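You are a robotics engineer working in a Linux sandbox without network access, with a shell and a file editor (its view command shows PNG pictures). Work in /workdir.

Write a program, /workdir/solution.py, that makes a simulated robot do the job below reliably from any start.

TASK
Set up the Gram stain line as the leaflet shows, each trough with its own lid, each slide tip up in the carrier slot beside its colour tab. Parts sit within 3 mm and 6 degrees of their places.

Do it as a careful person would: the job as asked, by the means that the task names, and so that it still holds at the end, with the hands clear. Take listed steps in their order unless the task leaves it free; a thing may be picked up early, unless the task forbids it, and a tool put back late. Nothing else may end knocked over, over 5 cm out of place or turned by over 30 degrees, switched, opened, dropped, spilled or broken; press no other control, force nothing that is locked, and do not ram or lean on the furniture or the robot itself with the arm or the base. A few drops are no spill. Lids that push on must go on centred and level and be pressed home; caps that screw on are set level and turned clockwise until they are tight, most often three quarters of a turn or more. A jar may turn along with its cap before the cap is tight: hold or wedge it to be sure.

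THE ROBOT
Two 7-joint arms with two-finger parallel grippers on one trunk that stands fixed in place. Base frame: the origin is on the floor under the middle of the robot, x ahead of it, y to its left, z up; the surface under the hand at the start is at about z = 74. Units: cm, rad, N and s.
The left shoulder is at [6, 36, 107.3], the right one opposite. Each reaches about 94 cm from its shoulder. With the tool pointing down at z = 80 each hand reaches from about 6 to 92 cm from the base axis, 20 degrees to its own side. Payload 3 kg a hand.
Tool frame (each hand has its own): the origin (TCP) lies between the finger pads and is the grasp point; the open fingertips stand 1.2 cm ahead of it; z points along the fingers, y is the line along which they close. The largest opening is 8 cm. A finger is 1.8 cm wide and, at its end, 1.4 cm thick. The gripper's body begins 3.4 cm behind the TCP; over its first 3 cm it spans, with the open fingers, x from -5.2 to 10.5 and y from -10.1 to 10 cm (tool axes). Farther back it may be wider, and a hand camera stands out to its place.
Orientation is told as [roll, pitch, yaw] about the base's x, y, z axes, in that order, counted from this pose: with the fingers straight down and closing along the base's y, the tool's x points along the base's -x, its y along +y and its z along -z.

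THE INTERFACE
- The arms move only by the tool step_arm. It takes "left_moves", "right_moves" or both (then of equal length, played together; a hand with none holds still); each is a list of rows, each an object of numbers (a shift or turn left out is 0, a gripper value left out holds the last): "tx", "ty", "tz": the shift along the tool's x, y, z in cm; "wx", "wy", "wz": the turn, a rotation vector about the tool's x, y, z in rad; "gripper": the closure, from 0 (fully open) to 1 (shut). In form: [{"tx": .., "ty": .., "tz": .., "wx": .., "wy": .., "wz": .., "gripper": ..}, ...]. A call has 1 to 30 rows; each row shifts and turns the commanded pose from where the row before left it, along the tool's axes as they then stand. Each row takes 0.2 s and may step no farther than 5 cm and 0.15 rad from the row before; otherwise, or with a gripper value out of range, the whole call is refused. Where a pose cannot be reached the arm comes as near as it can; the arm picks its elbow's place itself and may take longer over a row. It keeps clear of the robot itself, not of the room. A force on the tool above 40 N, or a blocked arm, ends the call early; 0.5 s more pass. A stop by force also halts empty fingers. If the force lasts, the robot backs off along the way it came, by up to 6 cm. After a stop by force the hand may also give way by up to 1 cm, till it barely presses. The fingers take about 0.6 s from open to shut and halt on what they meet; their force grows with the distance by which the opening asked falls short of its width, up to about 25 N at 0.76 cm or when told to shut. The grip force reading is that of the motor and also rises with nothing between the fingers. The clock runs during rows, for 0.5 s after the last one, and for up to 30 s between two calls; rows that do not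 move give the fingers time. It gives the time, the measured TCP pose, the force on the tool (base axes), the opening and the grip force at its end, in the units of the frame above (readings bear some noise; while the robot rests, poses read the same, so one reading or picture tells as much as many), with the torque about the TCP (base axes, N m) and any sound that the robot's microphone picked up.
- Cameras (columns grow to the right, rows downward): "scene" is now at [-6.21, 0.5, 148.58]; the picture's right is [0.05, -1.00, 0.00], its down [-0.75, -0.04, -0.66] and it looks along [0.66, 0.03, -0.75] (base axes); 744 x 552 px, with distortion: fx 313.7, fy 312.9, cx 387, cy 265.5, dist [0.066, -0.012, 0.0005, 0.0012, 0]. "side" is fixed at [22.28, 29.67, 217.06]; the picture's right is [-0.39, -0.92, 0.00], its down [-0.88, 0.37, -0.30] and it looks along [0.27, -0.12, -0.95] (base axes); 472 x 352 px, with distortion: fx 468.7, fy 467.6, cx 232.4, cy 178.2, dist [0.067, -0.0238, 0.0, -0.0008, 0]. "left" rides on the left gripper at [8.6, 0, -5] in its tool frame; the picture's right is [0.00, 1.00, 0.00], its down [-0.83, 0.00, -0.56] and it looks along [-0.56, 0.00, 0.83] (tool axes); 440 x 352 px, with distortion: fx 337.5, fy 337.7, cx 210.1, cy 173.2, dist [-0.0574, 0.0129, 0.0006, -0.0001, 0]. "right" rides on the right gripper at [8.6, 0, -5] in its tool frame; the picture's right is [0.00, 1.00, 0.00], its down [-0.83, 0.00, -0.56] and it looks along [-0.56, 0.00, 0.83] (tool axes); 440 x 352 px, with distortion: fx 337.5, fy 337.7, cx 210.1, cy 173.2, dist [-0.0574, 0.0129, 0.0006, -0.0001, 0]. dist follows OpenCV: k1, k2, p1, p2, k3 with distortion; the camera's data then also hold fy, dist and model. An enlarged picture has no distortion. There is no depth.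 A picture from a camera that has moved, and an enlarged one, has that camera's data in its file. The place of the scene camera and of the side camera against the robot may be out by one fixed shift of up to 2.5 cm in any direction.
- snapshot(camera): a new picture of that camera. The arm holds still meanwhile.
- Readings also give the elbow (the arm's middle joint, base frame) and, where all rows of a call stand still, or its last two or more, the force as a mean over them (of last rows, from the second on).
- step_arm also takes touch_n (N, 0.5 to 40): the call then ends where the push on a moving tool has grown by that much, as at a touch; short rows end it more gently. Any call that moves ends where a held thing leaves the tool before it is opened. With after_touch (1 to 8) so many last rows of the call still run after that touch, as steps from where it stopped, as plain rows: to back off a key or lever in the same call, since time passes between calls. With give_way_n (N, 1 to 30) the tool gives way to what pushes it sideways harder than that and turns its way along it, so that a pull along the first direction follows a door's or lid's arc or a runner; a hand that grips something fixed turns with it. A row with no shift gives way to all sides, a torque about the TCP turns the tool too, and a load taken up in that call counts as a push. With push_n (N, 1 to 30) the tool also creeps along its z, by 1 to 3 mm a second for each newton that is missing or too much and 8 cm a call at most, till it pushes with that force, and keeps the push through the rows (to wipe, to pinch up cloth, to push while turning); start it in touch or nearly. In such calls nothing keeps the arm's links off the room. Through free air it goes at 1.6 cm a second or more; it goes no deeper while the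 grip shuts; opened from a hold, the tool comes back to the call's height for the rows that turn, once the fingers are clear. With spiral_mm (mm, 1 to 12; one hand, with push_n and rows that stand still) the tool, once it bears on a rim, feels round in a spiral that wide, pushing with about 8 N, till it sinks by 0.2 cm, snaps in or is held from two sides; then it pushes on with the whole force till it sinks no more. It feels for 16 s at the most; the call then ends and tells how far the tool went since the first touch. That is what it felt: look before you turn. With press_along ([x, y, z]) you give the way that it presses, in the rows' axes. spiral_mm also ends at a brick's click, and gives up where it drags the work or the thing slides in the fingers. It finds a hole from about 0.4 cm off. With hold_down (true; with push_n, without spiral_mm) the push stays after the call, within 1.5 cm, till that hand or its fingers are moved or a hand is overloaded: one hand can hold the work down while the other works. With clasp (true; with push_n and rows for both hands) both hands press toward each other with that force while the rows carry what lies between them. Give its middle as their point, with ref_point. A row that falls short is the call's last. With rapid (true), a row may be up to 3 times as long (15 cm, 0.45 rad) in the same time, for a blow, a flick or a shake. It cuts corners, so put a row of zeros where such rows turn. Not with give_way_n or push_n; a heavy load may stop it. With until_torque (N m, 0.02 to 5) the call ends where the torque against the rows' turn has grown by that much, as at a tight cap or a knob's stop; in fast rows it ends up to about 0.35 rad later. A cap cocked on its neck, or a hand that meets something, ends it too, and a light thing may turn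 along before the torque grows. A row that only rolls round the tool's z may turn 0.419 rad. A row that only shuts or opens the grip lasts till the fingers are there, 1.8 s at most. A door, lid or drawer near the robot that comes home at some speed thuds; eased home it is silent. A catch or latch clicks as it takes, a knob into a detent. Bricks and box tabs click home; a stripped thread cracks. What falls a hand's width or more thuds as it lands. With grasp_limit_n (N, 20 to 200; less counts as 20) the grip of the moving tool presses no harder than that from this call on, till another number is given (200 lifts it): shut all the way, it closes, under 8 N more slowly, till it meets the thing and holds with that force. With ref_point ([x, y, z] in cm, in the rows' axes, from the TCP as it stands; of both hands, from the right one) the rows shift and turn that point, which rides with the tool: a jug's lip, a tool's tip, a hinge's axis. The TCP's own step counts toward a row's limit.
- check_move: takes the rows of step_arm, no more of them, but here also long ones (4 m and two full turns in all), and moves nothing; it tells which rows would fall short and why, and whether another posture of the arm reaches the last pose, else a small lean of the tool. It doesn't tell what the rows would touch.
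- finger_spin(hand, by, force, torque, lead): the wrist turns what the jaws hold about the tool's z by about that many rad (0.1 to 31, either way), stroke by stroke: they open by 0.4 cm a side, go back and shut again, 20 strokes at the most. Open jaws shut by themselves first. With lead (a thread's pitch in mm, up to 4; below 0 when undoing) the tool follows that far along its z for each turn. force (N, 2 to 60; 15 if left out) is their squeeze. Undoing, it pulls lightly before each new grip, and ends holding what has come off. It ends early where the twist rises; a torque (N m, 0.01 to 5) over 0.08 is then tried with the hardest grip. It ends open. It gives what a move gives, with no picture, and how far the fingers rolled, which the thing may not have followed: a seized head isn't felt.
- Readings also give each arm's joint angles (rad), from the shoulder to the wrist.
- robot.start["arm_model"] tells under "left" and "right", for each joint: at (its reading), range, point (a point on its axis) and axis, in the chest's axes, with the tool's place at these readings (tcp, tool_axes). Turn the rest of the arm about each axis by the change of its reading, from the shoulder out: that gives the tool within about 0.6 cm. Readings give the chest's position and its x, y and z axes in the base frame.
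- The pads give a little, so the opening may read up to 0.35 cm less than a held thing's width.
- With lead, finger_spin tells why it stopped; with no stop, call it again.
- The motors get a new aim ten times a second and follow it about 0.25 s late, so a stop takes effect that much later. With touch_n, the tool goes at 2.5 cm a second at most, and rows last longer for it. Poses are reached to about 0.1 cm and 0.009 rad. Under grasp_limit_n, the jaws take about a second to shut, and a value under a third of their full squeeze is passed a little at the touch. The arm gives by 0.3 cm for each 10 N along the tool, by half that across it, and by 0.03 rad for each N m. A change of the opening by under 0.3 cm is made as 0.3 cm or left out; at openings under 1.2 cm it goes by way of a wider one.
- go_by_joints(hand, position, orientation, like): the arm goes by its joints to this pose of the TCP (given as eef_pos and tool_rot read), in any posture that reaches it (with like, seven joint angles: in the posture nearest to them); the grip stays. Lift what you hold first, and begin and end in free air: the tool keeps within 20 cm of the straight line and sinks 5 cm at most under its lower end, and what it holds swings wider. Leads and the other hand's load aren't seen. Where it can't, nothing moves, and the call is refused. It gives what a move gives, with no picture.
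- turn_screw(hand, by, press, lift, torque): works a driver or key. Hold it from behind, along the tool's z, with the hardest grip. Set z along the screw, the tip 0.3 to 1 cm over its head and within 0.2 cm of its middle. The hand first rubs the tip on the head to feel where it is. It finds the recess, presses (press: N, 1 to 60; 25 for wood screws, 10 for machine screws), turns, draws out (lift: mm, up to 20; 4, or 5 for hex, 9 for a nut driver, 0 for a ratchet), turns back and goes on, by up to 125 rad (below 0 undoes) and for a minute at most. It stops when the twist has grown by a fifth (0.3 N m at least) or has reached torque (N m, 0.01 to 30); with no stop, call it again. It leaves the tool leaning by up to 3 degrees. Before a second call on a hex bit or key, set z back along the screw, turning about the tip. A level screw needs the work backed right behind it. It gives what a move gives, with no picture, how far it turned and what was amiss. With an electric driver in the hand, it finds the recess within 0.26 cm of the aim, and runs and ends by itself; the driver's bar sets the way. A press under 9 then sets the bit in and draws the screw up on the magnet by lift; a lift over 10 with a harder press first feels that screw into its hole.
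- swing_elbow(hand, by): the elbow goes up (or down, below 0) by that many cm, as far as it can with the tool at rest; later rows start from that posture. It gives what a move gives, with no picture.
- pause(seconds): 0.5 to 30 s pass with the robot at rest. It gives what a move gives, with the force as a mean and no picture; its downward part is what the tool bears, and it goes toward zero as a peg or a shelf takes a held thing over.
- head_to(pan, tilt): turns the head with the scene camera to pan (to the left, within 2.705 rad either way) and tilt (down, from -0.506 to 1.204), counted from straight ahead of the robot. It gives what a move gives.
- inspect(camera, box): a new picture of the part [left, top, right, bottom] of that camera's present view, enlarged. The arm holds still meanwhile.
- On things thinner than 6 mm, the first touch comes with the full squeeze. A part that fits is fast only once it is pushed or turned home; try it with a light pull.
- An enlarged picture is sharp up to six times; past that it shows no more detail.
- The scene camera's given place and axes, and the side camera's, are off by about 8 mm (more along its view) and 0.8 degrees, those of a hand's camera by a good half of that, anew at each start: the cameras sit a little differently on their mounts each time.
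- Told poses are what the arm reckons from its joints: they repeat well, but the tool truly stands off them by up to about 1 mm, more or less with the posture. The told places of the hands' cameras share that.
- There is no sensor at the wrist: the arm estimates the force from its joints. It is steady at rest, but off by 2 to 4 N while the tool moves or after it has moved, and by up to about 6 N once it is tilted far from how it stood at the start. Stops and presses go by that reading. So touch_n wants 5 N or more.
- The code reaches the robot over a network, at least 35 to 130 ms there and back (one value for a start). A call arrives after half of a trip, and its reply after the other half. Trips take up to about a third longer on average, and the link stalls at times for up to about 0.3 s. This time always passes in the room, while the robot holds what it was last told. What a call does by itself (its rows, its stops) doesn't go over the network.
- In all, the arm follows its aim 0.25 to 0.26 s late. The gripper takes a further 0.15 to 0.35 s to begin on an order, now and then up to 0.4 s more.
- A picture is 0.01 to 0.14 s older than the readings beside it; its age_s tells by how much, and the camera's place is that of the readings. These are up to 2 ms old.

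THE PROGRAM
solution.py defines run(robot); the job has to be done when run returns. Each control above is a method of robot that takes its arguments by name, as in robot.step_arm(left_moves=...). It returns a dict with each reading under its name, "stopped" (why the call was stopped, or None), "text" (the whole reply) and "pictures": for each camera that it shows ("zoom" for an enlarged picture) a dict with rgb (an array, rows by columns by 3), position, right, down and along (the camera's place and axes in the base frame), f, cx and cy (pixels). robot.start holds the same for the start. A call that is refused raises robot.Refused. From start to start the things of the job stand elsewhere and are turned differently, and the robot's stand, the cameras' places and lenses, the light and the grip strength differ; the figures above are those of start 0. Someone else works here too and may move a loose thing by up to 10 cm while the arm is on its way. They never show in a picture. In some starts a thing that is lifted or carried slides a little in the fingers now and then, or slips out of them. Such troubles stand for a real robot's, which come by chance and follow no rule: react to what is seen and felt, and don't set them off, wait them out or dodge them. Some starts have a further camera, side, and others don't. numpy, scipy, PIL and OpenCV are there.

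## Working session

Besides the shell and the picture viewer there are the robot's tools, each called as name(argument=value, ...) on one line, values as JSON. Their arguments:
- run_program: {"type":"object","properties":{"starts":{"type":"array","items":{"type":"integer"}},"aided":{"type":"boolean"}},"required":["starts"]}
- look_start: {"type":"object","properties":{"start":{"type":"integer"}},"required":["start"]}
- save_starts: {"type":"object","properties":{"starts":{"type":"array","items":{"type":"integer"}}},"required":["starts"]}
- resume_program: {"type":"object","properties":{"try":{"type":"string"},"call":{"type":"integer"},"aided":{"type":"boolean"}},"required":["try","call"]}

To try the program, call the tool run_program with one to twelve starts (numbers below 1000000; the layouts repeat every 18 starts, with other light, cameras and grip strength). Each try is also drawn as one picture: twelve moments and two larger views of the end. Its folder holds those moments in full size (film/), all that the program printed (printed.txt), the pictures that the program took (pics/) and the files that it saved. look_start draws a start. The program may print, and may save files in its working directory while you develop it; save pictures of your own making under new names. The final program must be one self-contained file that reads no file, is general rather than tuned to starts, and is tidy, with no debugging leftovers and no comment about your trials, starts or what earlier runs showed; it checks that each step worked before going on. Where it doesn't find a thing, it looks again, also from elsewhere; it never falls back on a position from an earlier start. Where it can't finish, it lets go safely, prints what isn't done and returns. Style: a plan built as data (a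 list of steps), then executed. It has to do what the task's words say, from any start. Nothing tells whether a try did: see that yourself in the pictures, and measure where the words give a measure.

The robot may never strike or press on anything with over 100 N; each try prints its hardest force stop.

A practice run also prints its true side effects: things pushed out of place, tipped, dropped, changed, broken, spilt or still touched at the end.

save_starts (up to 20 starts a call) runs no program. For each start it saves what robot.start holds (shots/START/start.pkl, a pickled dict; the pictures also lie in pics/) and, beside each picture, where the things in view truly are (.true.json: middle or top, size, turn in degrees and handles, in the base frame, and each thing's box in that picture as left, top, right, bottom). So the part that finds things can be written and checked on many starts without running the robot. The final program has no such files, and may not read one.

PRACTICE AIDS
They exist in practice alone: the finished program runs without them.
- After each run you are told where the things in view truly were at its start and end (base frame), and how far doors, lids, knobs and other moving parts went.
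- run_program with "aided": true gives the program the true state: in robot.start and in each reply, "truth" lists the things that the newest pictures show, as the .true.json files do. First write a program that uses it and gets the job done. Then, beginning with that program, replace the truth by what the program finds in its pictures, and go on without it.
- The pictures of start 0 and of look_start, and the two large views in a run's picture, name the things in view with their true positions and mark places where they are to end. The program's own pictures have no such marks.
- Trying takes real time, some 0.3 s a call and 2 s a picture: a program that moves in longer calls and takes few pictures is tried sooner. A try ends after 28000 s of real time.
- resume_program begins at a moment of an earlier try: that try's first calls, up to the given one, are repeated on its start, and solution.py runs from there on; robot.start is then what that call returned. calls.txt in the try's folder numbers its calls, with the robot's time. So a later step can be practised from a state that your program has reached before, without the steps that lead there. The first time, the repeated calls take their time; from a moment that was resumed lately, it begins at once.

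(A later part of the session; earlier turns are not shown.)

```bash
cd /workdir && sed -n '/choose teal/,$p' runs/040_start112/log.txt | grep -v settle | cut -c1-190 | head -120
```

```text
318.8 choose teal drip pan ('right', 0.3, '[54.95 -20.14 77.21|-0.000 -0.200 1.573]', '[40.95 1.81 76.71|0.000 -0.200 1.808]') (2.6s)
327.0   #181 r 18  [41.28, 0.22, 84.64] [-0.003, -0.208, 1.806] F [-0.5, -0.3, 0.5] o 1.54   
327.0     track teal [0.06 -0.01 -0.03|-0.000 -0.000 0.009] 0.78
327.0     track teal [-0.07 0.02 -0.03|-0.000 0.000 -0.039] 0.76
332.9   #184 r 18 {'touch_n': 7.0} [40.99, 1.64, 76.75] [0.0, -0.197, 1.822] F [-1.0, -0.1, 2.1] o 1.54   
334.1   #185 r 1 {'grasp_limit_n': 200} [41.0, 1.63, 76.76] [0.0, -0.197, 1.822] F [-1.0, -0.2, 2.1] o 0.22   
334.1 pick teal drip pan (True, '[46.11 3.12 73.99|-0.000 -0.000 0.251]', 'TRUE [46.1, 3.1, 75.1] yaw 104.0 tilt 0 z [74.0, 76.2]') (1.7s)
338.6   #187 r 16  [54.85, -20.33, 86.11] [0.0, -0.196, 1.569] F [-0.5, 1.2, 0.4] o 0.22   
338.6     track teal [0.07 0.02 -0.09|0.005 0.025 0.001] 0.82
338.6 check_hold right ('[60.10 -20.17 83.19|-0.027 0.005 -0.001]', 'TRUE [60.1, -20.1, 84.4] yaw 90.0 tilt 0 z [83.3, 85.5]') (0.4s)
342.7   #189 r 15 {'touch_n': 7.0} [54.97, -20.35, 79.21] [-0.002, -0.222, 1.578] F [-0.7, 0.0, 0.7] o 0.22   
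342.7     track teal [0.00 -0.01 0.04|0.002 0.006 0.000] 0.82
342.7 check_hold right ('[60.25 -20.05 76.29|-0.001 0.002 0.007]', 'TRUE [60.2, -20.1, 77.5] yaw 90.0 tilt 1 z [76.3, 78.7]') (0.6s)
342.7     fit [ 0.032  0.055 -0.015  0.   ] [0.64 0.   0.   0.   0.  ]
347.1   #191 r 12 {'touch_n': 7.0} [54.98, -20.37, 77.32] [-0.002, -0.22, 1.569] F [-2.4, -0.4, 1.3] o 0.22 the force on the tool changed by  
348.4   #192 r 1  [54.98, -20.37, 77.32] [-0.002, -0.22, 1.569] F [-2.2, 0.0, 0.8] o 1.43   
350.3   #193 r 7  [54.87, -22.07, 85.11] [-0.002, -0.22, 1.569] F [-0.7, -0.5, -0.2] o 1.43   
350.3 release right teal drip pan ('[60.20 -20.17 74.46|-0.002 0.003 -0.001]', 'TRUE [60.3, -20.1, 75.6] yaw 90.0 tilt 0 z [74.5, 76.7]') (0.0s)
350.3     fit [ 0.035  0.033 -0.068 -0.001] [0.94 0.   0.   0.47 0.78]
350.3     track teal [0.03 -0.03 -0.09|0.001 0.007 0.001] 0.97
350.3 inspect_seat teal drip pan (True, '[60.20 -20.12 74.51|0.000 0.000 0.002]') (1.0s)
350.3 choose black carrier ('right', 3.6, '[56.20 -20.13 78.36|0.000 -0.200 0.002]', '[46.58 -26.39 77.56|0.000 -0.200 1.481]') (9.3s)
362.6   #196 r 6  [46.43, -28.09, 85.39] [-0.003, -0.208, 1.48] F [-0.4, 0.1, -0.3] o 4.42   
362.6     track black [0.03 -0.04 -0.06|0.000 0.000 0.005] 1.00
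362.6     track black [0.32 -0.02 -0.05|0.000 0.000 -0.024] 1.00
367.4   #199 r 17 {'touch_n': 7.0} [46.61, -26.37, 77.56] [0.004, -0.201, 1.489] F [-2.6, -1.0, 2.9] o 4.42   
369.1   #200 r 1 {'grasp_limit_n': 200} [46.59, -26.39, 77.57] [0.004, -0.201, 1.489] F [-2.3, -1.5, 2.7] o 3.54   
369.1 pick black carrier (True, '[46.99 -22.30 73.91|0.004 0.000 1.488]', 'TRUE [47.0, -22.4, 75.7] yaw -5.0 tilt 0 z [74.0, 77.4]') (0.8s)
374.4   #202 r 21  [56.06, -20.16, 85.62] [-0.007, -0.199, 0.003] F [-1.7, -0.1, 0.1] o 3.54   
374.4     track black [0.03 -0.00 -0.03|-0.001 -0.001 -0.000] 0.96
374.4 check_hold right ('[60.16 -20.15 81.96|-0.008 0.003 0.001]', 'TRUE [60.2, -20.1, 83.8] yaw -90.0 tilt 1 z [82.1, 85.6]') (0.1s)
377.4   #204 r 11 {'touch_n': 7.0} [56.11, -20.09, 81.06] [0.002, -0.208, 0.002] F [-1.5, -0.8, 1.6] o 3.54   
377.4     track black [0.01 0.00 -0.02|-0.001 -0.001 0.000] 0.92
377.4 check_hold right ('[60.26 -20.09 77.47|-0.000 -0.006 0.002]', 'TRUE [60.3, -20.1, 79.3] yaw -90.0 tilt 1 z [77.6, 81.1]') (0.1s)
377.4     fit [-0.05   0.004 -0.087  0.   ] [0.85 0.   0.   0.   1.   0.9 ]
382.0   #206 r 15 {'touch_n': 7.0} [56.12, -20.16, 78.4] [0.004, -0.197, 0.002] F [-1.6, -0.5, 1.2] o 3.54 the force on the tool changed by  
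383.5   #207 r 1  [56.03, -20.14, 78.37] [0.004, -0.197, 0.002] F [-0.7, -0.4, 0.9] o 4.36   
385.5   #208 r 7  [54.48, -20.17, 86.19] [0.004, -0.197, 0.002] F [-0.7, -0.3, -1.6] o 4.36   
385.5 release right black carrier ('[60.17 -20.14 74.76|0.004 0.004 0.003]', 'TRUE [60.2, -20.1, 76.6] yaw -90.0 tilt 0 z [74.9, 78.3]') (0.0s)
385.5     fit [-0.045  0.029 -0.078  0.001] [0.87 0.   0.   0.41 1.   0.97]
385.5     track black [-0.03 -0.00 -0.02|0.000 0.004 -0.002] 0.92
385.5 inspect_seat black carrier (True, '[60.20 -20.12 74.81|0.000 0.000 0.002]') (1.4s)
385.5 choose white slide ('right', 2.6, '[63.95 -20.12 82.36|0.000 -0.000 0.002]', '[72.42 -14.42 81.96|0.000 0.000 0.002]') (0.3s)
389.6   #211 r 8  [72.33, -14.4, 90.0] [0.005, 0.004, 0.003] F [-1.8, -0.9, 0.0] o 3.74   
389.6     track white [-0.14 0.01 -0.04|-0.005 -0.037 -0.002] 0.88
394.0   #214 r 17 {'touch_n': 7.0} [72.0, -14.43, 81.89] [-0.007, -0.039, 0.004] F [-0.8, 0.0, 0.6] o 3.74   
395.6   #215 r 1 {'grasp_limit_n': 20} [71.99, -14.43, 81.96] [-0.007, -0.039, 0.004] F [-1.0, 0.5, 1.0] o 2.55   
395.6     track white [0.14 -0.01 -0.08|-0.001 -0.027 -0.001] 0.95
395.6 pick white slide (True, '[72.41 -14.42 74.70|-0.005 -0.064 -0.000]', 'TRUE [72.3, -14.4, 78.6] yaw -90.0 tilt 2 z [74.8, 82.4]') (0.5s)
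398.7   #217 r 10  [64.01, -20.2, 87.25] [-0.004, 0.026, 0.005] F [0.2, 1.8, -0.3] o 2.55   
398.7     track white [0.03 0.01 -0.02|0.002 0.014 -0.000] 0.92
398.7 check_hold right ('[63.94 -20.17 80.01|-0.003 0.001 0.001]', 'TRUE [64.0, -20.2, 83.9] yaw -90.0 tilt 1 z [80.1, 87.7]') (0.2s)
400.3   #219 r 4 {'touch_n': 7.0} [64.03, -20.2, 86.17] [0.005, 0.024, 0.005] F [-0.7, -1.0, 1.6] o 2.55   
400.3     track white [0.03 0.01 -0.02|0.002 0.014 -0.000] 0.90
400.3 check_hold right ('[63.99 -20.11 78.91|0.006 -0.001 0.001]', 'TRUE [64.1, -20.1, 82.8] yaw -90.0 tilt 1 z [79.0, 86.6]') (0.2s)
400.3     fit [-0.069  0.037 -0.04  -0.001] [0.83 0.   0.   0.   0.8  1.  ]
406.2   #221 r 20 {'touch_n': 7.0} [64.0, -20.08, 82.49] [-0.003, 0.026, 0.005] F [-0.8, 0.4, 2.7] o 2.55 the force on the tool changed by  
407.2   #222 r 1  [64.0, -20.09, 82.48] [-0.003, 0.026, 0.005] F [-0.8, 0.4, 1.8] o 3.74   
409.2   #223 r 7  [64.2, -20.05, 90.47] [-0.003, 0.026, 0.005] F [-1.0, 0.2, -0.8] o 3.74   
409.2 release right white slide ('[63.89 -20.09 75.26|-0.001 0.002 0.002]', 'TRUE [64.0, -20.0, 79.1] yaw -90.0 tilt 1 z [75.3, 82.9]') (0.0s)
409.2     fit [-0.061  0.027 -0.008 -0.   ] [0.81 0.   0.   0.74 0.8  1.  ]
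409.2     track white [0.00 0.02 -0.01|-0.002 0.031 -0.002] 0.88
409.2 inspect_seat white slide (True, '[63.95 -20.11 75.21|0.000 0.000 0.010]') (0.8s)
409.2 choose orange slide ('right', 2.6, '[62.45 -20.12 82.44|0.000 -0.100 0.010]', '[72.38 2.38 82.04|0.000 -0.100 0.002]') (0.3s)
412.9   #226 r 9  [71.59, 2.35, 90.04] [0.0, -0.096, -0.004] F [-2.1, -1.9, -0.6] o 3.74   
412.9     track orange [0.03 -0.01 -0.03|0.001 0.016 -0.003] 0.93
417.7   #229 r 17 {'touch_n': 7.0} [72.49, 2.36, 82.02] [0.0, -0.086, 0.005] F [-1.1, 0.3, 0.1] o 3.74   
419.1   #230 r 1 {'grasp_limit_n': 20} [72.48, 2.36, 82.0] [0.0, -0.086, 0.005] F [-1.4, 0.6, 0.6] o 2.55   
419.1     track orange [0.12 0.01 -0.10|-0.001 -0.021 -0.000] 0.98
419.1 pick orange slide (True, '[72.53 2.38 74.68|0.000 -0.005 -0.000]', 'TRUE [72.5, 2.5, 78.6] yaw -90.0 tilt 2 z [74.8, 82.4]') (0.8s)
423.4   #232 r 16  [62.43, -20.09, 91.28] [0.003, -0.082, 0.016] F [-0.8, 0.7, 0.5] o 2.55   
423.4     track orange [0.00 0.00 -0.01|0.000 0.026 -0.000] 0.98
423.4 check_hold right ('[62.44 -20.02 83.91|0.003 -0.001 0.012]', 'TRUE [62.5, -20.0, 87.8] yaw -89.0 tilt 3 z [84.0, 91.6]') (0.6s)
427.1   #234 r 12 {'touch_n': 7.0} [62.44, -20.23, 86.28] [0.003, -0.082, 0.016] F [-1.9, -0.1, 1.6] o 2.55   
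427.1     track orange [-0.01 0.00 -0.00|0.001 0.029 0.000] 0.96
427.1 check_hold right ('[62.44 -20.17 78.95|0.004 -0.001 0.011]', 'TRUE [62.5, -20.2, 82.8] yaw -90.0 tilt 3 z [79.0, 86.6]') (0.1s)
427.1     fit [-0.091  0.042 -0.045 -0.001] [0.82 0.   0.   0.   0.8  0.99]
430.4   #236 r 20 {'touch_n': 7.0} [62.36, -20.07, 85.46] [-0.006, -0.08, -0.002] F [-0.2, -0.1, 0.7] o 2.55 the force on the tool changed by  
431.8   #237 r 4  [62.38, -20.07, 86.22] [-0.005, -0.082, -0.002] F [-0.1, -0.4, -1.4] o 2.55   
431.8     track orange [-0.02 0.00 0.00|0.000 0.033 0.000] 0.81
431.8 check_hold right ('[62.40 -20.08 78.91|-0.005 -0.001 -0.006]', 'TRUE [62.4, -20.1, 82.8] yaw -91.0 tilt 3 z [79.0, 86.6]') (0.5s)
431.8     fit [-0.076  0.028 -0.041 -0.   ] [0.88 0.   0.   0.   0.8  1.  ]
437.1   #239 r 20 {'touch_n': 7.0} [62.35, -20.16, 83.34] [0.003, -0.079, -0.002] F [0.4, 1.0, -0.3] o 2.55 the force on the tool changed by  
438.9   #240 r 6  [62.29, -20.14, 86.19] [0.003, -0.077, -0.002] F [-1.6, 0.7, -2.4] o 2.55   
438.9     track orange [0.01 0.01 0.00|-0.000 0.025 0.001] 0.99
438.9 check_hold right ('[62.30 -20.09 78.88|0.004 0.004 -0.006]', 'TRUE [62.4, -20.1, 82.7] yaw -90.0 tilt 3 z [78.9, 86.5]') (0.1s)
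438.9     fit [-0.075  0.031 -0.031 -0.   ] [0.84 0.   0.   0.   0.8  0.91]
441.6   #242 r 20 {'touch_n': 7.0} [62.33, -20.29, 85.7] [0.003, -0.085, -0.028] F [-1.2, 0.3, -0.2] o 2.55 the force on the tool changed by  
443.0   #243 r 4  [62.35, -20.25, 86.2] [0.003, -0.085, -0.028] F [-1.2, -0.3, -2.2] o 2.55   
443.0     track orange [0.00 0.00 -0.01|0.000 0.022 0.000] 0.99
443.0 check_hold right ('[62.40 -20.20 78.90|0.003 -0.005 -0.032]', 'TRUE [62.5, -20.2, 82.7] yaw -92.0 tilt 2 z [78.9, 86.5]') (0.1s)
443.0     fit [-0.085  0.033 -0.025 -0.   ] [0.84 0.   0.   0.   0.8  0.69]
445.2   #245 r 4  [62.33, -19.71, 86.21] [-0.004, -0.078, 0.044] F [-1.1, -1.0, 0.0] o 2.55   
445.2     track orange [0.01 -0.00 -0.01|0.001 0.023 -0.000] 0.96
445.2 check_hold right ('[62.34 -19.71 78.88|-0.004 0.002 0.039]', 'TRUE [62.4, -19.7, 82.7] yaw -88.0 tilt 2 z [78.9, 86.5]') (0.1s)
445.2     fit [-0.106  0.03  -0.024 -0.   ] [0.8  0.   0.   0.3  0.8  0.68]
447.4   #247 r 4  [62.3, -20.09, 86.21] [-0.004, -0.078, 0.044] F [-1.7, 1.6, -0.9] o 2.55   
447.4     track orange [0.01 -0.00 -0.01|0.000 0.023 -0.000] 0.94
447.4 check_hold right ('[62.28 -20.10 78.88|-0.004 0.002 0.039]', 'TRUE [62.4, -20.1, 82.7] yaw -88.0 tilt 2 z [78.9, 86.5]') (0.1s)
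447.4     fit [-0.083  0.035 -0.037 -0.001] [0.8  0.   0.   0.   0.8  0.89]
450.3   #249 r 20 {'touch_n': 7.0} [62.4, -20.1, 85.74] [0.005, -0.08, 0.052] F [-1.2, 0.5, 1.1] o 2.55 the force on the tool changed by  
451.7   #250 r 4  [62.4, -20.1, 86.15] [0.005, -0.08, 0.052] F [-1.2, -0.3, 0.4] o 2.55   
451.7     track orange [0.00 -0.00 -0.01|0.001 0.023 -0.000] 1.00
451.7 check_hold right ('[62.40 -20.05 78.80|0.005 0.001 0.048]', 'TRUE [62.5, -20.0, 82.7] yaw -87.0 tilt 2 z [78.9, 86.5]') (0.1s)
451.7     fit [-0.086  0.025 -0.036 -0.001] [0.81 0.   0.   0.1  0.8  0.84]
455.4   #252 r 20 {'touch_n': 7.0} [62.43, -20.0, 84.92] [-0.003, -0.079, 0.035] F [-1.2, 0.8, 0.8] o 2.55 the force on the tool changed by  
457.1   #253 r 5  [62.37, -20.02, 86.26] [-0.003, -0.08, 0.035] F [-1.1, 0.5, -1.2] o 2.55   
457.1     track orange [-0.01 0.00 -0.00|0.001 0.029 0.000] 0.95
457.1 check_hold right ('[62.38 -20.01 78.88|-0.003 0.002 0.030]', 'TRUE [62.4, -20.0, 82.8] yaw -88.0 tilt 3 z [79.0, 86.6]') (0.1s)
457.1     fit [-0.09   0.045 -0.044 -0.   ] [0.73 0.   0.   0.1  0.8  0.9 ]
459.3   #255 r 4  [62.36, -20.16, 86.2] [0.005, -0.08, -0.012] F [-0.1, 1.2, 0.0] o 2.55   
463.1   #256 r 15  [72.36, 2.42, 91.43] [-0.002, -0.089, 0.002] F [-0.7, -1.3, -1.1] o 2.55   
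463.1     track orange [0.02 0.00 -0.01|-0.001 0.016 -0.000] 0.91
463.1 check_hold right ('[72.44 2.42 84.08|-0.002 -0.008 -0.003]', 'TRUE [72.4, 2.5, 88.0] yaw -90.0 tilt 2 z [84.2, 91.8]') (0.2s)
467.7   #258 r 19 {'touch_n': 7.0} [72.53, 2.37, 82.87] [0.004, -0.085, 0.01] F [-1.1, 0.5, 1.8] o 2.55   
469.3   #259 r 5 {'touch_n': 7.0} [72.51, 2.36, 82.0] [0.002, -0.085, 0.009] F [-1.7, -0.2, 5.4] o 2.55   
470.5   #260 r 1  [72.51, 2.34, 81.78] [0.002, -0.084, 0.009] F [-1.3, 0.2, 1.5] o 3.74   
472.5   #261 r 7  [71.81, 2.26, 89.73] [0.002, -0.086, 0.009] F [-1.7, -0.2, -0.6] o 3.74   
472.5 release right orange slide ('[72.50 2.37 74.70|0.003 -0.003 0.005]', 'TRUE [72.6, 2.5, 78.6] yaw -90.0 tilt 3 z [74.8, 82.4]') (0.0s)
472.5 recover right orange slide  (0.3s)
```

```bash
cd /workdir && for r in runs/0[1-4]*; do if [ -f $r/rec.pk ] && grep -q "inspect_seat green slide\|pick orange slide" $r/log.txt 2>/dev/null; then echo -n "$(basename $r):$(grep -c 'pick .* slide' $r/log.txt):$(grep 'pick .* slide' $r/log.txt | grep -c TRUE) "; fi; done; echo; cat tmp/replay.py; du -sh runs; df -h /workdir | tail -1
```

```text
010_start10:6:6 010_start11:6:6 010_start13:6:6 010_start3:6:6 010_start4:6:6 010_start5:6:6 010_start6:6:6 010_start9:6:6 012_start20:6:6 012_start21:6:6 012_start22:8:8 012_start23:6:6 012_start25:6:6 012_start27:6:6 012_start28:6:6 012_start29:6:6 012_start30:6:6 012_start42:6:6 012_start44:6:6 014_start24:6:6 016_start9:6:6 017_start45:6:0 017_start46:6:0 017_start47:6:0 017_start48:6:0 017_start49:6:0 017_start50:6:0 017_start51:6:0 017_start52:6:0 017_start53:6:0 017_start54:6:0 017_start55:6:0 017_start56:6:0 018_start48:6:6 018_start52:6:6 018_start54:6:6 018_start57:6:6 018_start58:6:6 018_start59:6:6 018_start60:6:6 018_start61:6:6 026_start77:6:0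 040_start112:3:3 
"""replays the recorded calls of a run while they match in kind"""
from dev import *
class Replay:
    class Refused(Exception): pass
    def __init__(s,run,upto=None):
        s.R=rec(run); s.start=s.R[0][2]; s.n=0
    def __getattr__(s,name):
        def call(**kw):
            for k in range(s.n+1,len(s.R)):
                if s.R[k][0]==name: s.n=k; return s.R[k][2]
            raise EOFError
        return call
11G	runs
/dev/vda        252G   14G   68G  17% /
```

```bash
cd /workdir; ls; wc -l src/*.py; cat build.sh; diff -r src tmp/src_v7 && echo same
```

```text
__pycache__
build.sh
dev.py
devtail.py
lib0.py
meas.py
mont.py
ov.py
pics
pm.py
py
runs
shots
solution.py
src
start0
tmp
   88 src/a_head.py
  131 src/b_shapes.py
  379 src/c_vision.py
  221 src/d_hand.py
  170 src/e_parts.py
  270 src/f_scene.py
  413 src/g_job.py
 1672 total
#!/bin/bash
cd /workdir; cat src/*.py > solution.py; if [ "$1" != final ]; then cat devtail.py >> solution.py; fi; if [ "$1" = chaos ]; then sed -i "s/^CHAOS = 0/CHAOS = 1/" solution.py; fi; python -m py_compile solution.py && python -m pyflakes solution.py 2>/dev/null | head
same
```

```bash
cd /workdir; cat src/g_job.py
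```

```text
# ---------------------------------------------------------------- handling

LOOK_BACK = 8.0
ATTEMPTS = 10
ROUNDS = 3
# How a load may shift between the pads: mostly down, and round the line along which they close.
HOLD_SPREAD = (0.1, 0.06, 0.4, 0.008, 0.02, 0.008)

Transfer = namedtuple("Transfer", "hand grip goal")


class Job(Scene):
    """Carries out the plan."""

    def __init__(self, robot):
        super().__init__(robot)
        # A picture that holds nothing to fit ends in a numerical error, which is a trouble like any other.
        self.troubles = (Trouble, robot.Refused, ValueError, IndexError, cv2.error)
        self.busy = None

    def prepare(self):
        """Calibrates the cameras, draws up the plan and finds the parts."""
        self.park_all()
        self.find_rack()
        for hand in self.hands:
            self.calibrate(hand, first=hand is self.hands[0])
        self.calibrate_head()
        self.find_leaflet()
        tab_colours, tip_colours = self.find_stand()
        self.parts = {(step.kind, step.colour): Part(step) for step in make_plan(tab_colours)}
        for colour, y in zip(tip_colours, HOLDERS):
            self.parts["slide", colour].place = self.stand @ flat(0, y, SLIDE_FOOT)
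        self.survey()

    def goal(self, part):
        """Where a part belongs. The slides follow the carrier, which has some play in the pan."""
        if not part.is_slide:
            return self.rack @ part.step.seat
        carrier = self.parts[part.step.after]
        return carrier.place @ inv(carrier.step.seat) @ part.step.seat

    def crowding(self, part, place, grip):
        """How tight it is for the gripper to take or leave a part at this pose: infinite if there is no room."""
        tool = place @ grip.tcp
        way = [backed(tool, distance) for distance in (0, 2.5, 5, LOOK_BACK)]
        fingers = Shape(finger_blocks(grip.width + part.kind.room))
        finger_gap = min(self.clearance(fingers, frame, part) for frame in way[:2])
        if finger_gap < 0.1 or lowest(fingers, tool) < self.level() + 0.15:
            return np.inf
        palm_gap = min(gap(PALM, tool, part.shape, place), lowest(PALM, tool) - self.level(),
                       *(self.clearance(PALM, frame, part) for frame in way))
        if palm_gap < 0.35:
            return np.inf
        return float(ramp(finger_gap, 0.8, 0.1) + 2 * ramp(palm_gap, 1.5, 0.35))

    def with_room(self, part, grips):
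        """Those of the grips for which there is room where the part lies."""
        return [grip for grip in grips if tilt_of(part.place @ grip.tcp @ DOWN) < MOST_LEAN
                and np.isfinite(self.crowding(part, part.place, grip))]

    def transfers(self, part, origin, goals, grips):
        """Yields the ways in which one hand can take a part from origin to one of the goals, the best first."""
        queue, at_origin = [], {}
        for hand, grip in itertools.product(self.hands, grips):
            take = origin @ grip.tcp
            effort = grip.cost + hand.effort(take) + 0.3 * sum(earlier is grip for earlier in part.tried)
            for goal in goals if np.isfinite(effort) else ():
                leave = goal @ grip.tcp
                cost = effort + hand.effort(leave)
                if np.isfinite(cost):
                    winding = abs(hand.coordinates(take)[5] - hand.coordinates(leave)[5])
                    camera_beyond = leave[:3, 0] @ self.rack[:3, 0] > 0.5
                    cost += 0.1 * winding + camera_beyond * (6 if part.is_slide else 0.7)
                    queue.append((cost, len(queue), False, Transfer(hand, grip, goal)))
        heapq.heapify(queue)
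        while queue:
            cost, number, complete, transfer = heapq.heappop(queue)
            if complete:
                yield transfer
                continue
            if id(transfer.grip) not in at_origin:
                at_origin[id(transfer.grip)] = self.crowding(part, origin, transfer.grip)
            cost += at_origin[id(transfer.grip)]
            cost += self.crowding(part, transfer.goal, transfer.grip) if np.isfinite(cost) else 0
            if np.isfinite(cost):
                heapq.heappush(queue, (cost, number, True, transfer))

    def feasible(self, part, transfer):
        """Whether the arm can really follow a transfer, from where it is now."""
        hand, grip, goal = transfer
        take, leave = part.place @ grip.tcp, goal @ grip.tcp
        above = backed(take, LOOK_BACK)
        approach = self.route(hand, hand.aim, above) + [above] if apart(hand.aim, above) > 2 else []
        return hand.can_follow(approach + [take] + self.route(hand, take, leave, part, inv(grip.tcp))
                               + [leave, backed(leave, LOOK_BACK)])

    def choose(self, part, transfers):
        """The first of the transfers that is feasible, or None."""
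        for transfer in itertools.islice(transfers, 30):
            self.park_all(but=transfer.hand)
            if self.feasible(part, transfer):
                return transfer
        return None

    def free_spots(self, part, seat):
        """Frames on bare bench near a part, in all their free yaws, for a hand that also reaches the seat."""
        self.park_all()
        view = self.watch(self.rack, 24, 56, 0)
        footprint = [(x, y, 0) for x in span(6.5, 0.8) for y in span(4, 0.8)]
        middles = [at_height(self.rack @ flat(x, y, 0), self.level()) for x in (-14, -7, 0, 7) for y in span(48, 4)]
        groups = []
        for middle in sorted(middles, key=lambda middle: apart(middle, part.place)):
            if len(groups) < 8 and any(hand.reaches(middle) and hand.reaches(seat) for hand in self.hands):
                spots = [middle @ flat(0, 0, 0, yaw) for yaw in np.arange(6) * np.pi / 6]
                spots = [spot for spot in spots if self.clearance(part.shape, spot, part) > 2 and np.quantile(
                    contrast(view.sample(view.project(apply(spot, footprint)), 1.5), np.ones(3)), 0.97) < 0.35]
                groups += [spots + [spot @ HALF_TURN for spot in spots]] if spots else []
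        return sum(groups, [])

    def detour(self, part, seat, every):
        """A transfer to a free spot, on which the part is nearer to upright or easier to take on from; or None."""
        grips = self.with_room(part, every)
        spots = self.free_spots(part, seat) if grips else []
        for number, rest in enumerate(part.rests[:part.nearest_rest(part.place)[0] + 1]):
            verdicts = {}

            def leads_on(transfer):
                if id(transfer.goal) not in verdicts:
                    spot = transfer.goal @ inv(rest)
                    onward = [spot @ flat(0, 0, 0, yaw) @ better for yaw in span(np.pi, np.pi / 2)[1:]
                              for better in part.rests[:number]] or [seat, seat @ HALF_TURN]
                    verdicts[id(transfer.goal)] = any(self.transfers(part, transfer.goal, onward, every))
                return verdicts[id(transfer.goal)]

            goals = [spot @ rest @ side for spot in spots for side in (np.eye(4), HALF_TURN)[:1 + bool(number)]]
            transfer = self.choose(part, filter(leads_on, self.transfers(part, part.place, goals, grips)))
            if transfer:
                return transfer
        return None

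    def tippings(self, part, origin, spots):
        """Yields the transfers after which an overturned part tips upright onto one of the spots."""
        goals = [spot @ brink for spot in spots for brink in part.brinks]
        return self.transfers(part, origin, goals, part.kind.rescues)

    def tipping_effort(self, part, spot, posture, spots):
        """How hard it would be to tip an overturned part upright right where it lies, on one of the spots."""
        origin = spot @ posture
        best = next(self.tippings(part, origin, [other for other in spots if apart(other, spot) < 1]), None)
        return sum(best.hand.effort(place @ best.grip.tcp) for place in (origin, best.goal)) if best else np.inf

    def rescue(self, part, seat):
        """A transfer that tips an overturned lid upright, or that moves a part as it lies to a better spot; or None."""
        spots, (pinches, as_it_lies) = self.free_spots(part, seat), part.pinches()
        if part.brinks and tilt_of(part.place) > 1:
            transfer = self.choose(part, self.tippings(part, part.place, spots))
            if transfer:
                return transfer
            posture = min(part.postures, key=lambda posture: tilt_of(posture @ inv(as_it_lies)))
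            spots = sorted(spots, key=lambda spot: self.tipping_effort(part, spot, posture, spots))[:6]
        goals = [spot @ as_it_lies for spot in spots]
        return self.choose(part, self.transfers(part, part.place, goals, self.with_room(part, pinches)[:400]))

    def next_transfer(self, part, seat):
        """The transfer that takes a part to its seat or else on a detour, by an ordinary grip if that can be."""
        for grips in (part.kind.grips, part.kind.grips + part.kind.rescues):
            transfer = (self.choose(part, self.transfers(part, part.place, [seat, seat @ HALF_TURN], grips))
                        or not part.is_slide and self.detour(part, seat, grips))
            if transfer:
                return transfer
        transfer = not part.is_slide and self.rescue(part, seat)
        if not transfer:
            raise Trouble("no hand can take it to its place")
        return transfer

    def measure(self, view, part):
        """The pose of a part that should be near the place that is known for it."""
        flattened = part.flattened(part.place, self.level())
        if part.is_slide:
            place, share = track(view, part.shape, part.place, (0.2, 0.2, 0.1, 0.015, 0.04, 0.03))
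        elif flattened is None:
            place, share = track(view, part.shape, part.place, (0.2, 0.2, 0.12, 0.02, 0.02, 0.02))
        else:
            starts = [flattened, match(view, part.shape, flattened, 2.5, span(0.15, 0.03), 0.15)[0]]
            place, share = max((track(view, part.shape, start, (0.3, 0.3, 0.06, 0.002, 0.002, 0.03))
                                for start in starts), key=lambda found: found[1])
        if share < 0.5:
            raise Trouble("it is not where it was")
        return place

    def pick(self, part, transfer):
        """Takes hold of a part. Returns False if the transfer must be chosen anew, as when the part has been moved."""
        hand, grip, _ = transfer
        self.travel(hand, backed(part.place @ grip.tcp, LOOK_BACK), grip.width + part.kind.room)
        if not self.feasible(part, transfer):
            part.tried += [grip] * 10
            return False
        expected, part.place = part.place, self.measure(self.look(hand), part)
        shift = inv(expected) @ part.place
        if np.linalg.norm(shift[:3, 3]) > 1.5 or np.linalg.norm(turn_of(shift)) > 0.12:
            return False
        tool = part.place @ grip.tcp
        if hand.feel([backed(tool, LOOK_BACK - 1.5), tool]):
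            if np.linalg.norm(hand.aim[:3, 3] - tool[:3, 3]) > 0.5:
                raise Trouble("the hand met something on its way down")
            hand.move([backed(hand.aim, 0.2)])
        hand.grip(0, grasp_limit_n=part.kind.squeeze)
        if not max(grip.width - 0.45, 0.1) < hand.opening < grip.width + 0.3:
            raise Trouble("the fingers did not close on it")
        self.take_up(hand, part, grip)
        return True

    def take_up(self, hand, part, grip):
        """Measures how a part sits in the fingers that have closed on it, before it is lifted."""
        view = self.look(hand)
        if part.is_slide:
            place = self.measure(view, part)
        else:
            # The pads have centred the part between them and turned it square to them.
            off = inv(hand.aim) @ part.place @ grip.tcp
            place = hand.aim @ pose(off[:3, 3] * (1, 0, 1), turn_of(off) * (0, 1, 0)) @ inv(grip.tcp)
            if outline(view, part.shape, place).worth.sum() > 12:
                seen, share = settle(view, part.shape, place, (0.1, 0.05, 0.06, 0.004, 0.004, 0.006), pivot=hand.aim)
                if share < 0.55:
                    seen, share = track(view, part.shape, place, (0.3, 0.08, 0.2, 0.02, 0.04, 0.02), hand.aim)
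                if share < 0.5:
                    raise Trouble("it has moved from where it was")
                place = seen
        hand.refuge, hand.held = place, inv(hand.aim) @ place
        hand.load, part.place, part.seated = part, None, False

    def check_hold(self, hand):
        """Measures how the load has shifted in the fingers. Returns the view, in which the load is now known."""
        view, shape = self.look(hand), hand.load.shape
        place = hand.aim @ hand.held
        if outline(view, shape, place).worth.sum() > 12:
            pivot = flat(*hand.aim[:3, 3], np.arctan2(-hand.aim[0, 1], hand.aim[1, 1]))
            seen, share = track(view, shape, place, HOLD_SPREAD, pivot)
            if share < 0.5:
                seen, share = track(view, shape, place, np.multiply(HOLD_SPREAD, (6, 1, 2, 1, 7, 1)), pivot)
            if share < 0.5:
                raise Trouble("it is not seen in the hand")
            if displacement(view, shape, place, seen) > 2.5:
                hand.held = inv(hand.aim) @ seen
        view.things.append((shape, hand.aim @ hand.held))
        return view

    def sight_seat(self, view, part):
        """Where a part's seat shows in a hand's view, going by the rack and by what sits in it."""
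        pivot = pose(self.goal(part)[:3, 3])
        bearers = [(RACK, self.rack)] + [(other.shape, other.place) for other in self.parts.values() if other.seated
                                         and other is not part and other.step.kind in ("trough", "drip pan")]
        values, _ = fit([(view, shape, lambda v, place=place: (view.pose, pivot @ flat(*v) @ inv(pivot) @ place))
                         for shape, place in bearers], (0.15, 0.15, 0.05, 0.002), (10, 6, 3, 2))
        drift = pivot @ flat(*values) @ inv(pivot)
        if part.is_slide:
            carrier = self.parts[part.step.after]
            carrier.place = inv(drift) @ line_up(view, carrier.shape, drift @ self.goal(carrier))
        return drift @ self.goal(part)

    def carry(self, hand, goal):
        """Carries the load to above a pose, and looks how it has fared."""
        corners = self.route(hand, hand.aim, goal @ inv(hand.held), hand.load, hand.held)
        hand.move(corners, 3.5)
        self.check_hold(hand)
        return at_height(goal, (corners[1] @ hand.held)[2, 3])

    def insert(self, hand, goal):
        """Lowers the load into its seat, lined up with what the hand's camera shows of both."""
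        part, aside = hand.load, np.eye(4)
        hover = part.kind.entry + 0.7
        if hand.feel([place @ inv(hand.held) for place in (self.carry(hand, goal), raised(goal, hover))]):
            raise Trouble("it met something above its place")
        for look in range(8):
            seat = aside @ turned_like(self.sight_seat(self.check_hold(hand), part), goal)
            above, within, home = (raised(seat, height) @ inv(hand.held) for height in (hover, hover / 2, -0.4))
            off = inv(seat) @ hand.aim @ hand.held
            if look % 3 < 2 and (np.linalg.norm(off[:2, 3]) > 0.3 or np.linalg.norm(turn_of(off)) > 0.025):
                hand.move([above], 1)
                continue
            # Once it is in its slot, a slide draws the carrier to the middle of the pan.
            centring = pose((self.rack @ part.step.seat - self.goal(part))[:3, 3])
            hand.feel([above, above, within, centring @ home], 0.25)
            if not part.is_slide and (hand.measured @ hand.held - seat)[2, 3] > 0.2:
                hand.feel_round()
                self.check_hold(hand)
            reached = hand.measured @ hand.held
            if reached[2, 3] - seat[2, 3] < min(0.42 * part.kind.entry, 0.5) and tilt_of(reached) < 0.05:
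                return
            # A part that hangs on the rim leans away from it.
            if tilt_of(reached) > 0.035:
                aside = pose((*0.25 * unit(reached[:2, 2]), 0)) @ aside
            hand.move([raised(hand.aim, hover + seat[2, 3] - lowest(part.shape, reached))], 1)
        if part.step.after is not None and not part.is_slide:
            self.parts[part.step.after].doubt()
        raise Trouble("it does not go into its place")

    def set_down(self, hand, goal):
        """Carries the load to a pose, and lowers it there till it stands."""
        if not hand.feel([place @ inv(hand.held) for place in (self.carry(hand, goal), raised(goal, 0.8))]):
            hand.feel([raised(goal, -0.3) @ inv(hand.held)], 0.25)

    def release(self, hand, part):
        if hand.load is part:
            part.place, hand.load = hand.measured @ hand.held, None
        hand.grip(hand.opening + part.kind.room)
        hand.move([backed(hand.aim, LOOK_BACK)], 2.5)

    def note_place(self, part, seat, place):
        """Notes whether a part that was seen at this pose sits in the seat that was seen with it."""
        part.seated, part.lost = part.fits(seat, place), False
        part.place = self.goal(part) if part.seated else place

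    def inspect_seat(self, view, part):
        """Measures a part that was just let go against its seat. If it may be amiss it counts as lost."""
        seat = self.sight_seat(view, part)
        spread = (0.1, 0.1, 0.15, 0.02, 0.04, 0.03) if part.is_slide else (0.15, 0.15, 0.15, 0.02, 0.02, 0.02)
        place, share = track(view, part.shape, seat, spread)
        for start in part.hangings(seat):
            other, other_share = settle(view, part.shape, start, (0.4, 0.3, 0.2, 0.04, 0.03, 0.02), (8, 5, 3, 2))
            if other_share > share - 0.02 and not part.fits(seat, other):
                place, share = other, other_share
        if share > 0.6:
            self.note_place(part, seat, place)
        part.lost = not part.seated

    def attempt(self, part):
        """One try at bringing a part to its place, or a stage nearer to it."""
        seat = self.goal(part)
        if part.lost or part.place is None:
            self.note_place(part, seat, self.find_again(part, seat))
            if part.seated:
                return
        hand, grip, goal = transfer = self.next_transfer(part, seat)
        direct = apart(goal, seat) < 0.01
        self.busy = hand
        if not self.pick(part, transfer):
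            return
        part.tried.append(grip)
        if direct:
            self.insert(hand, goal)
            self.release(hand, part)
            self.inspect_seat(self.look(hand), part)
        else:
            hand.refuge = goal
            self.set_down(hand, goal)
            self.release(hand, part)
            part.lost = part.flattened(goal, self.level()) is None

    def recover(self, hand, part):
        """After a trouble: puts down what the hand still holds, and leaves it empty and clear of the things."""
        try:
            if hand.load is part and hand.opening > 0.05:
                hand.raise_elbow()
                self.set_down(hand, hand.refuge)
        except self.troubles:
            if hand.opening > 0.05:
                hand.feel([raised(hand.aim, self.level() - lowest(part.shape, hand.aim @ hand.held))])
        finally:
            fallen = hand.load is part and hand.opening <= 0.05
            self.release(hand, part)
            if fallen:
                part.place = flat(*part.place[:2, 3], self.level(), yaw_of(part.place))

    def do_step(self, part):
        """Once what bears a part is in place, tries till the part is too, or the same hindrance has come thrice."""
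        hindrances = Counter()
        for _ in range(ATTEMPTS):
            if part.seated or part.step.after is not None and not self.parts[part.step.after].seated:
                return
            self.busy = None
            try:
                self.attempt(part)
            except self.troubles as trouble:
                print(f"{part.name}: {trouble}")
                hindrances[str(trouble)] += not isinstance(trouble, Slip)
                part.doubt()
                if self.busy is not None:
                    self.recover(self.busy, part)
                if self.busy is None or hindrances[str(trouble)] == 3:
                    return

    def review(self):
        """Looks over the rack with the head. A part that does not show in its seat counts as lost."""
        self.park_all()
        view = self.watch(self.rack, 9, 24, 10)
        for part in self.parts.values():
            if part.seated and outline(view, part.shape, part.place).worth.sum() > 12:
                if settle(view, part.shape, part.place, (0.15, 0.15, 0.15, 0.01, 0.01, 0.01))[1] < 0.4:
                    part.doubt()

    def missing(self):
        return [part.name for part in self.parts.values() if not part.seated] if self.parts else ["every step"]

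    def execute(self):
        """Goes through the plan, and again for the steps that have failed."""
        for _ in range(ROUNDS):
            try:
                if not self.parts:
                    self.prepare()
                for part in self.parts.values():
                    self.do_step(part)
                self.review()
            except self.troubles as trouble:
                print(f"Interrupted: {trouble}")
            if not self.missing():
                return


def run(robot):
    job = Job(robot)
    job.execute()
    print("Not done: " + ", ".join(job.missing()) if job.missing() else "The stain line is set up.")
```

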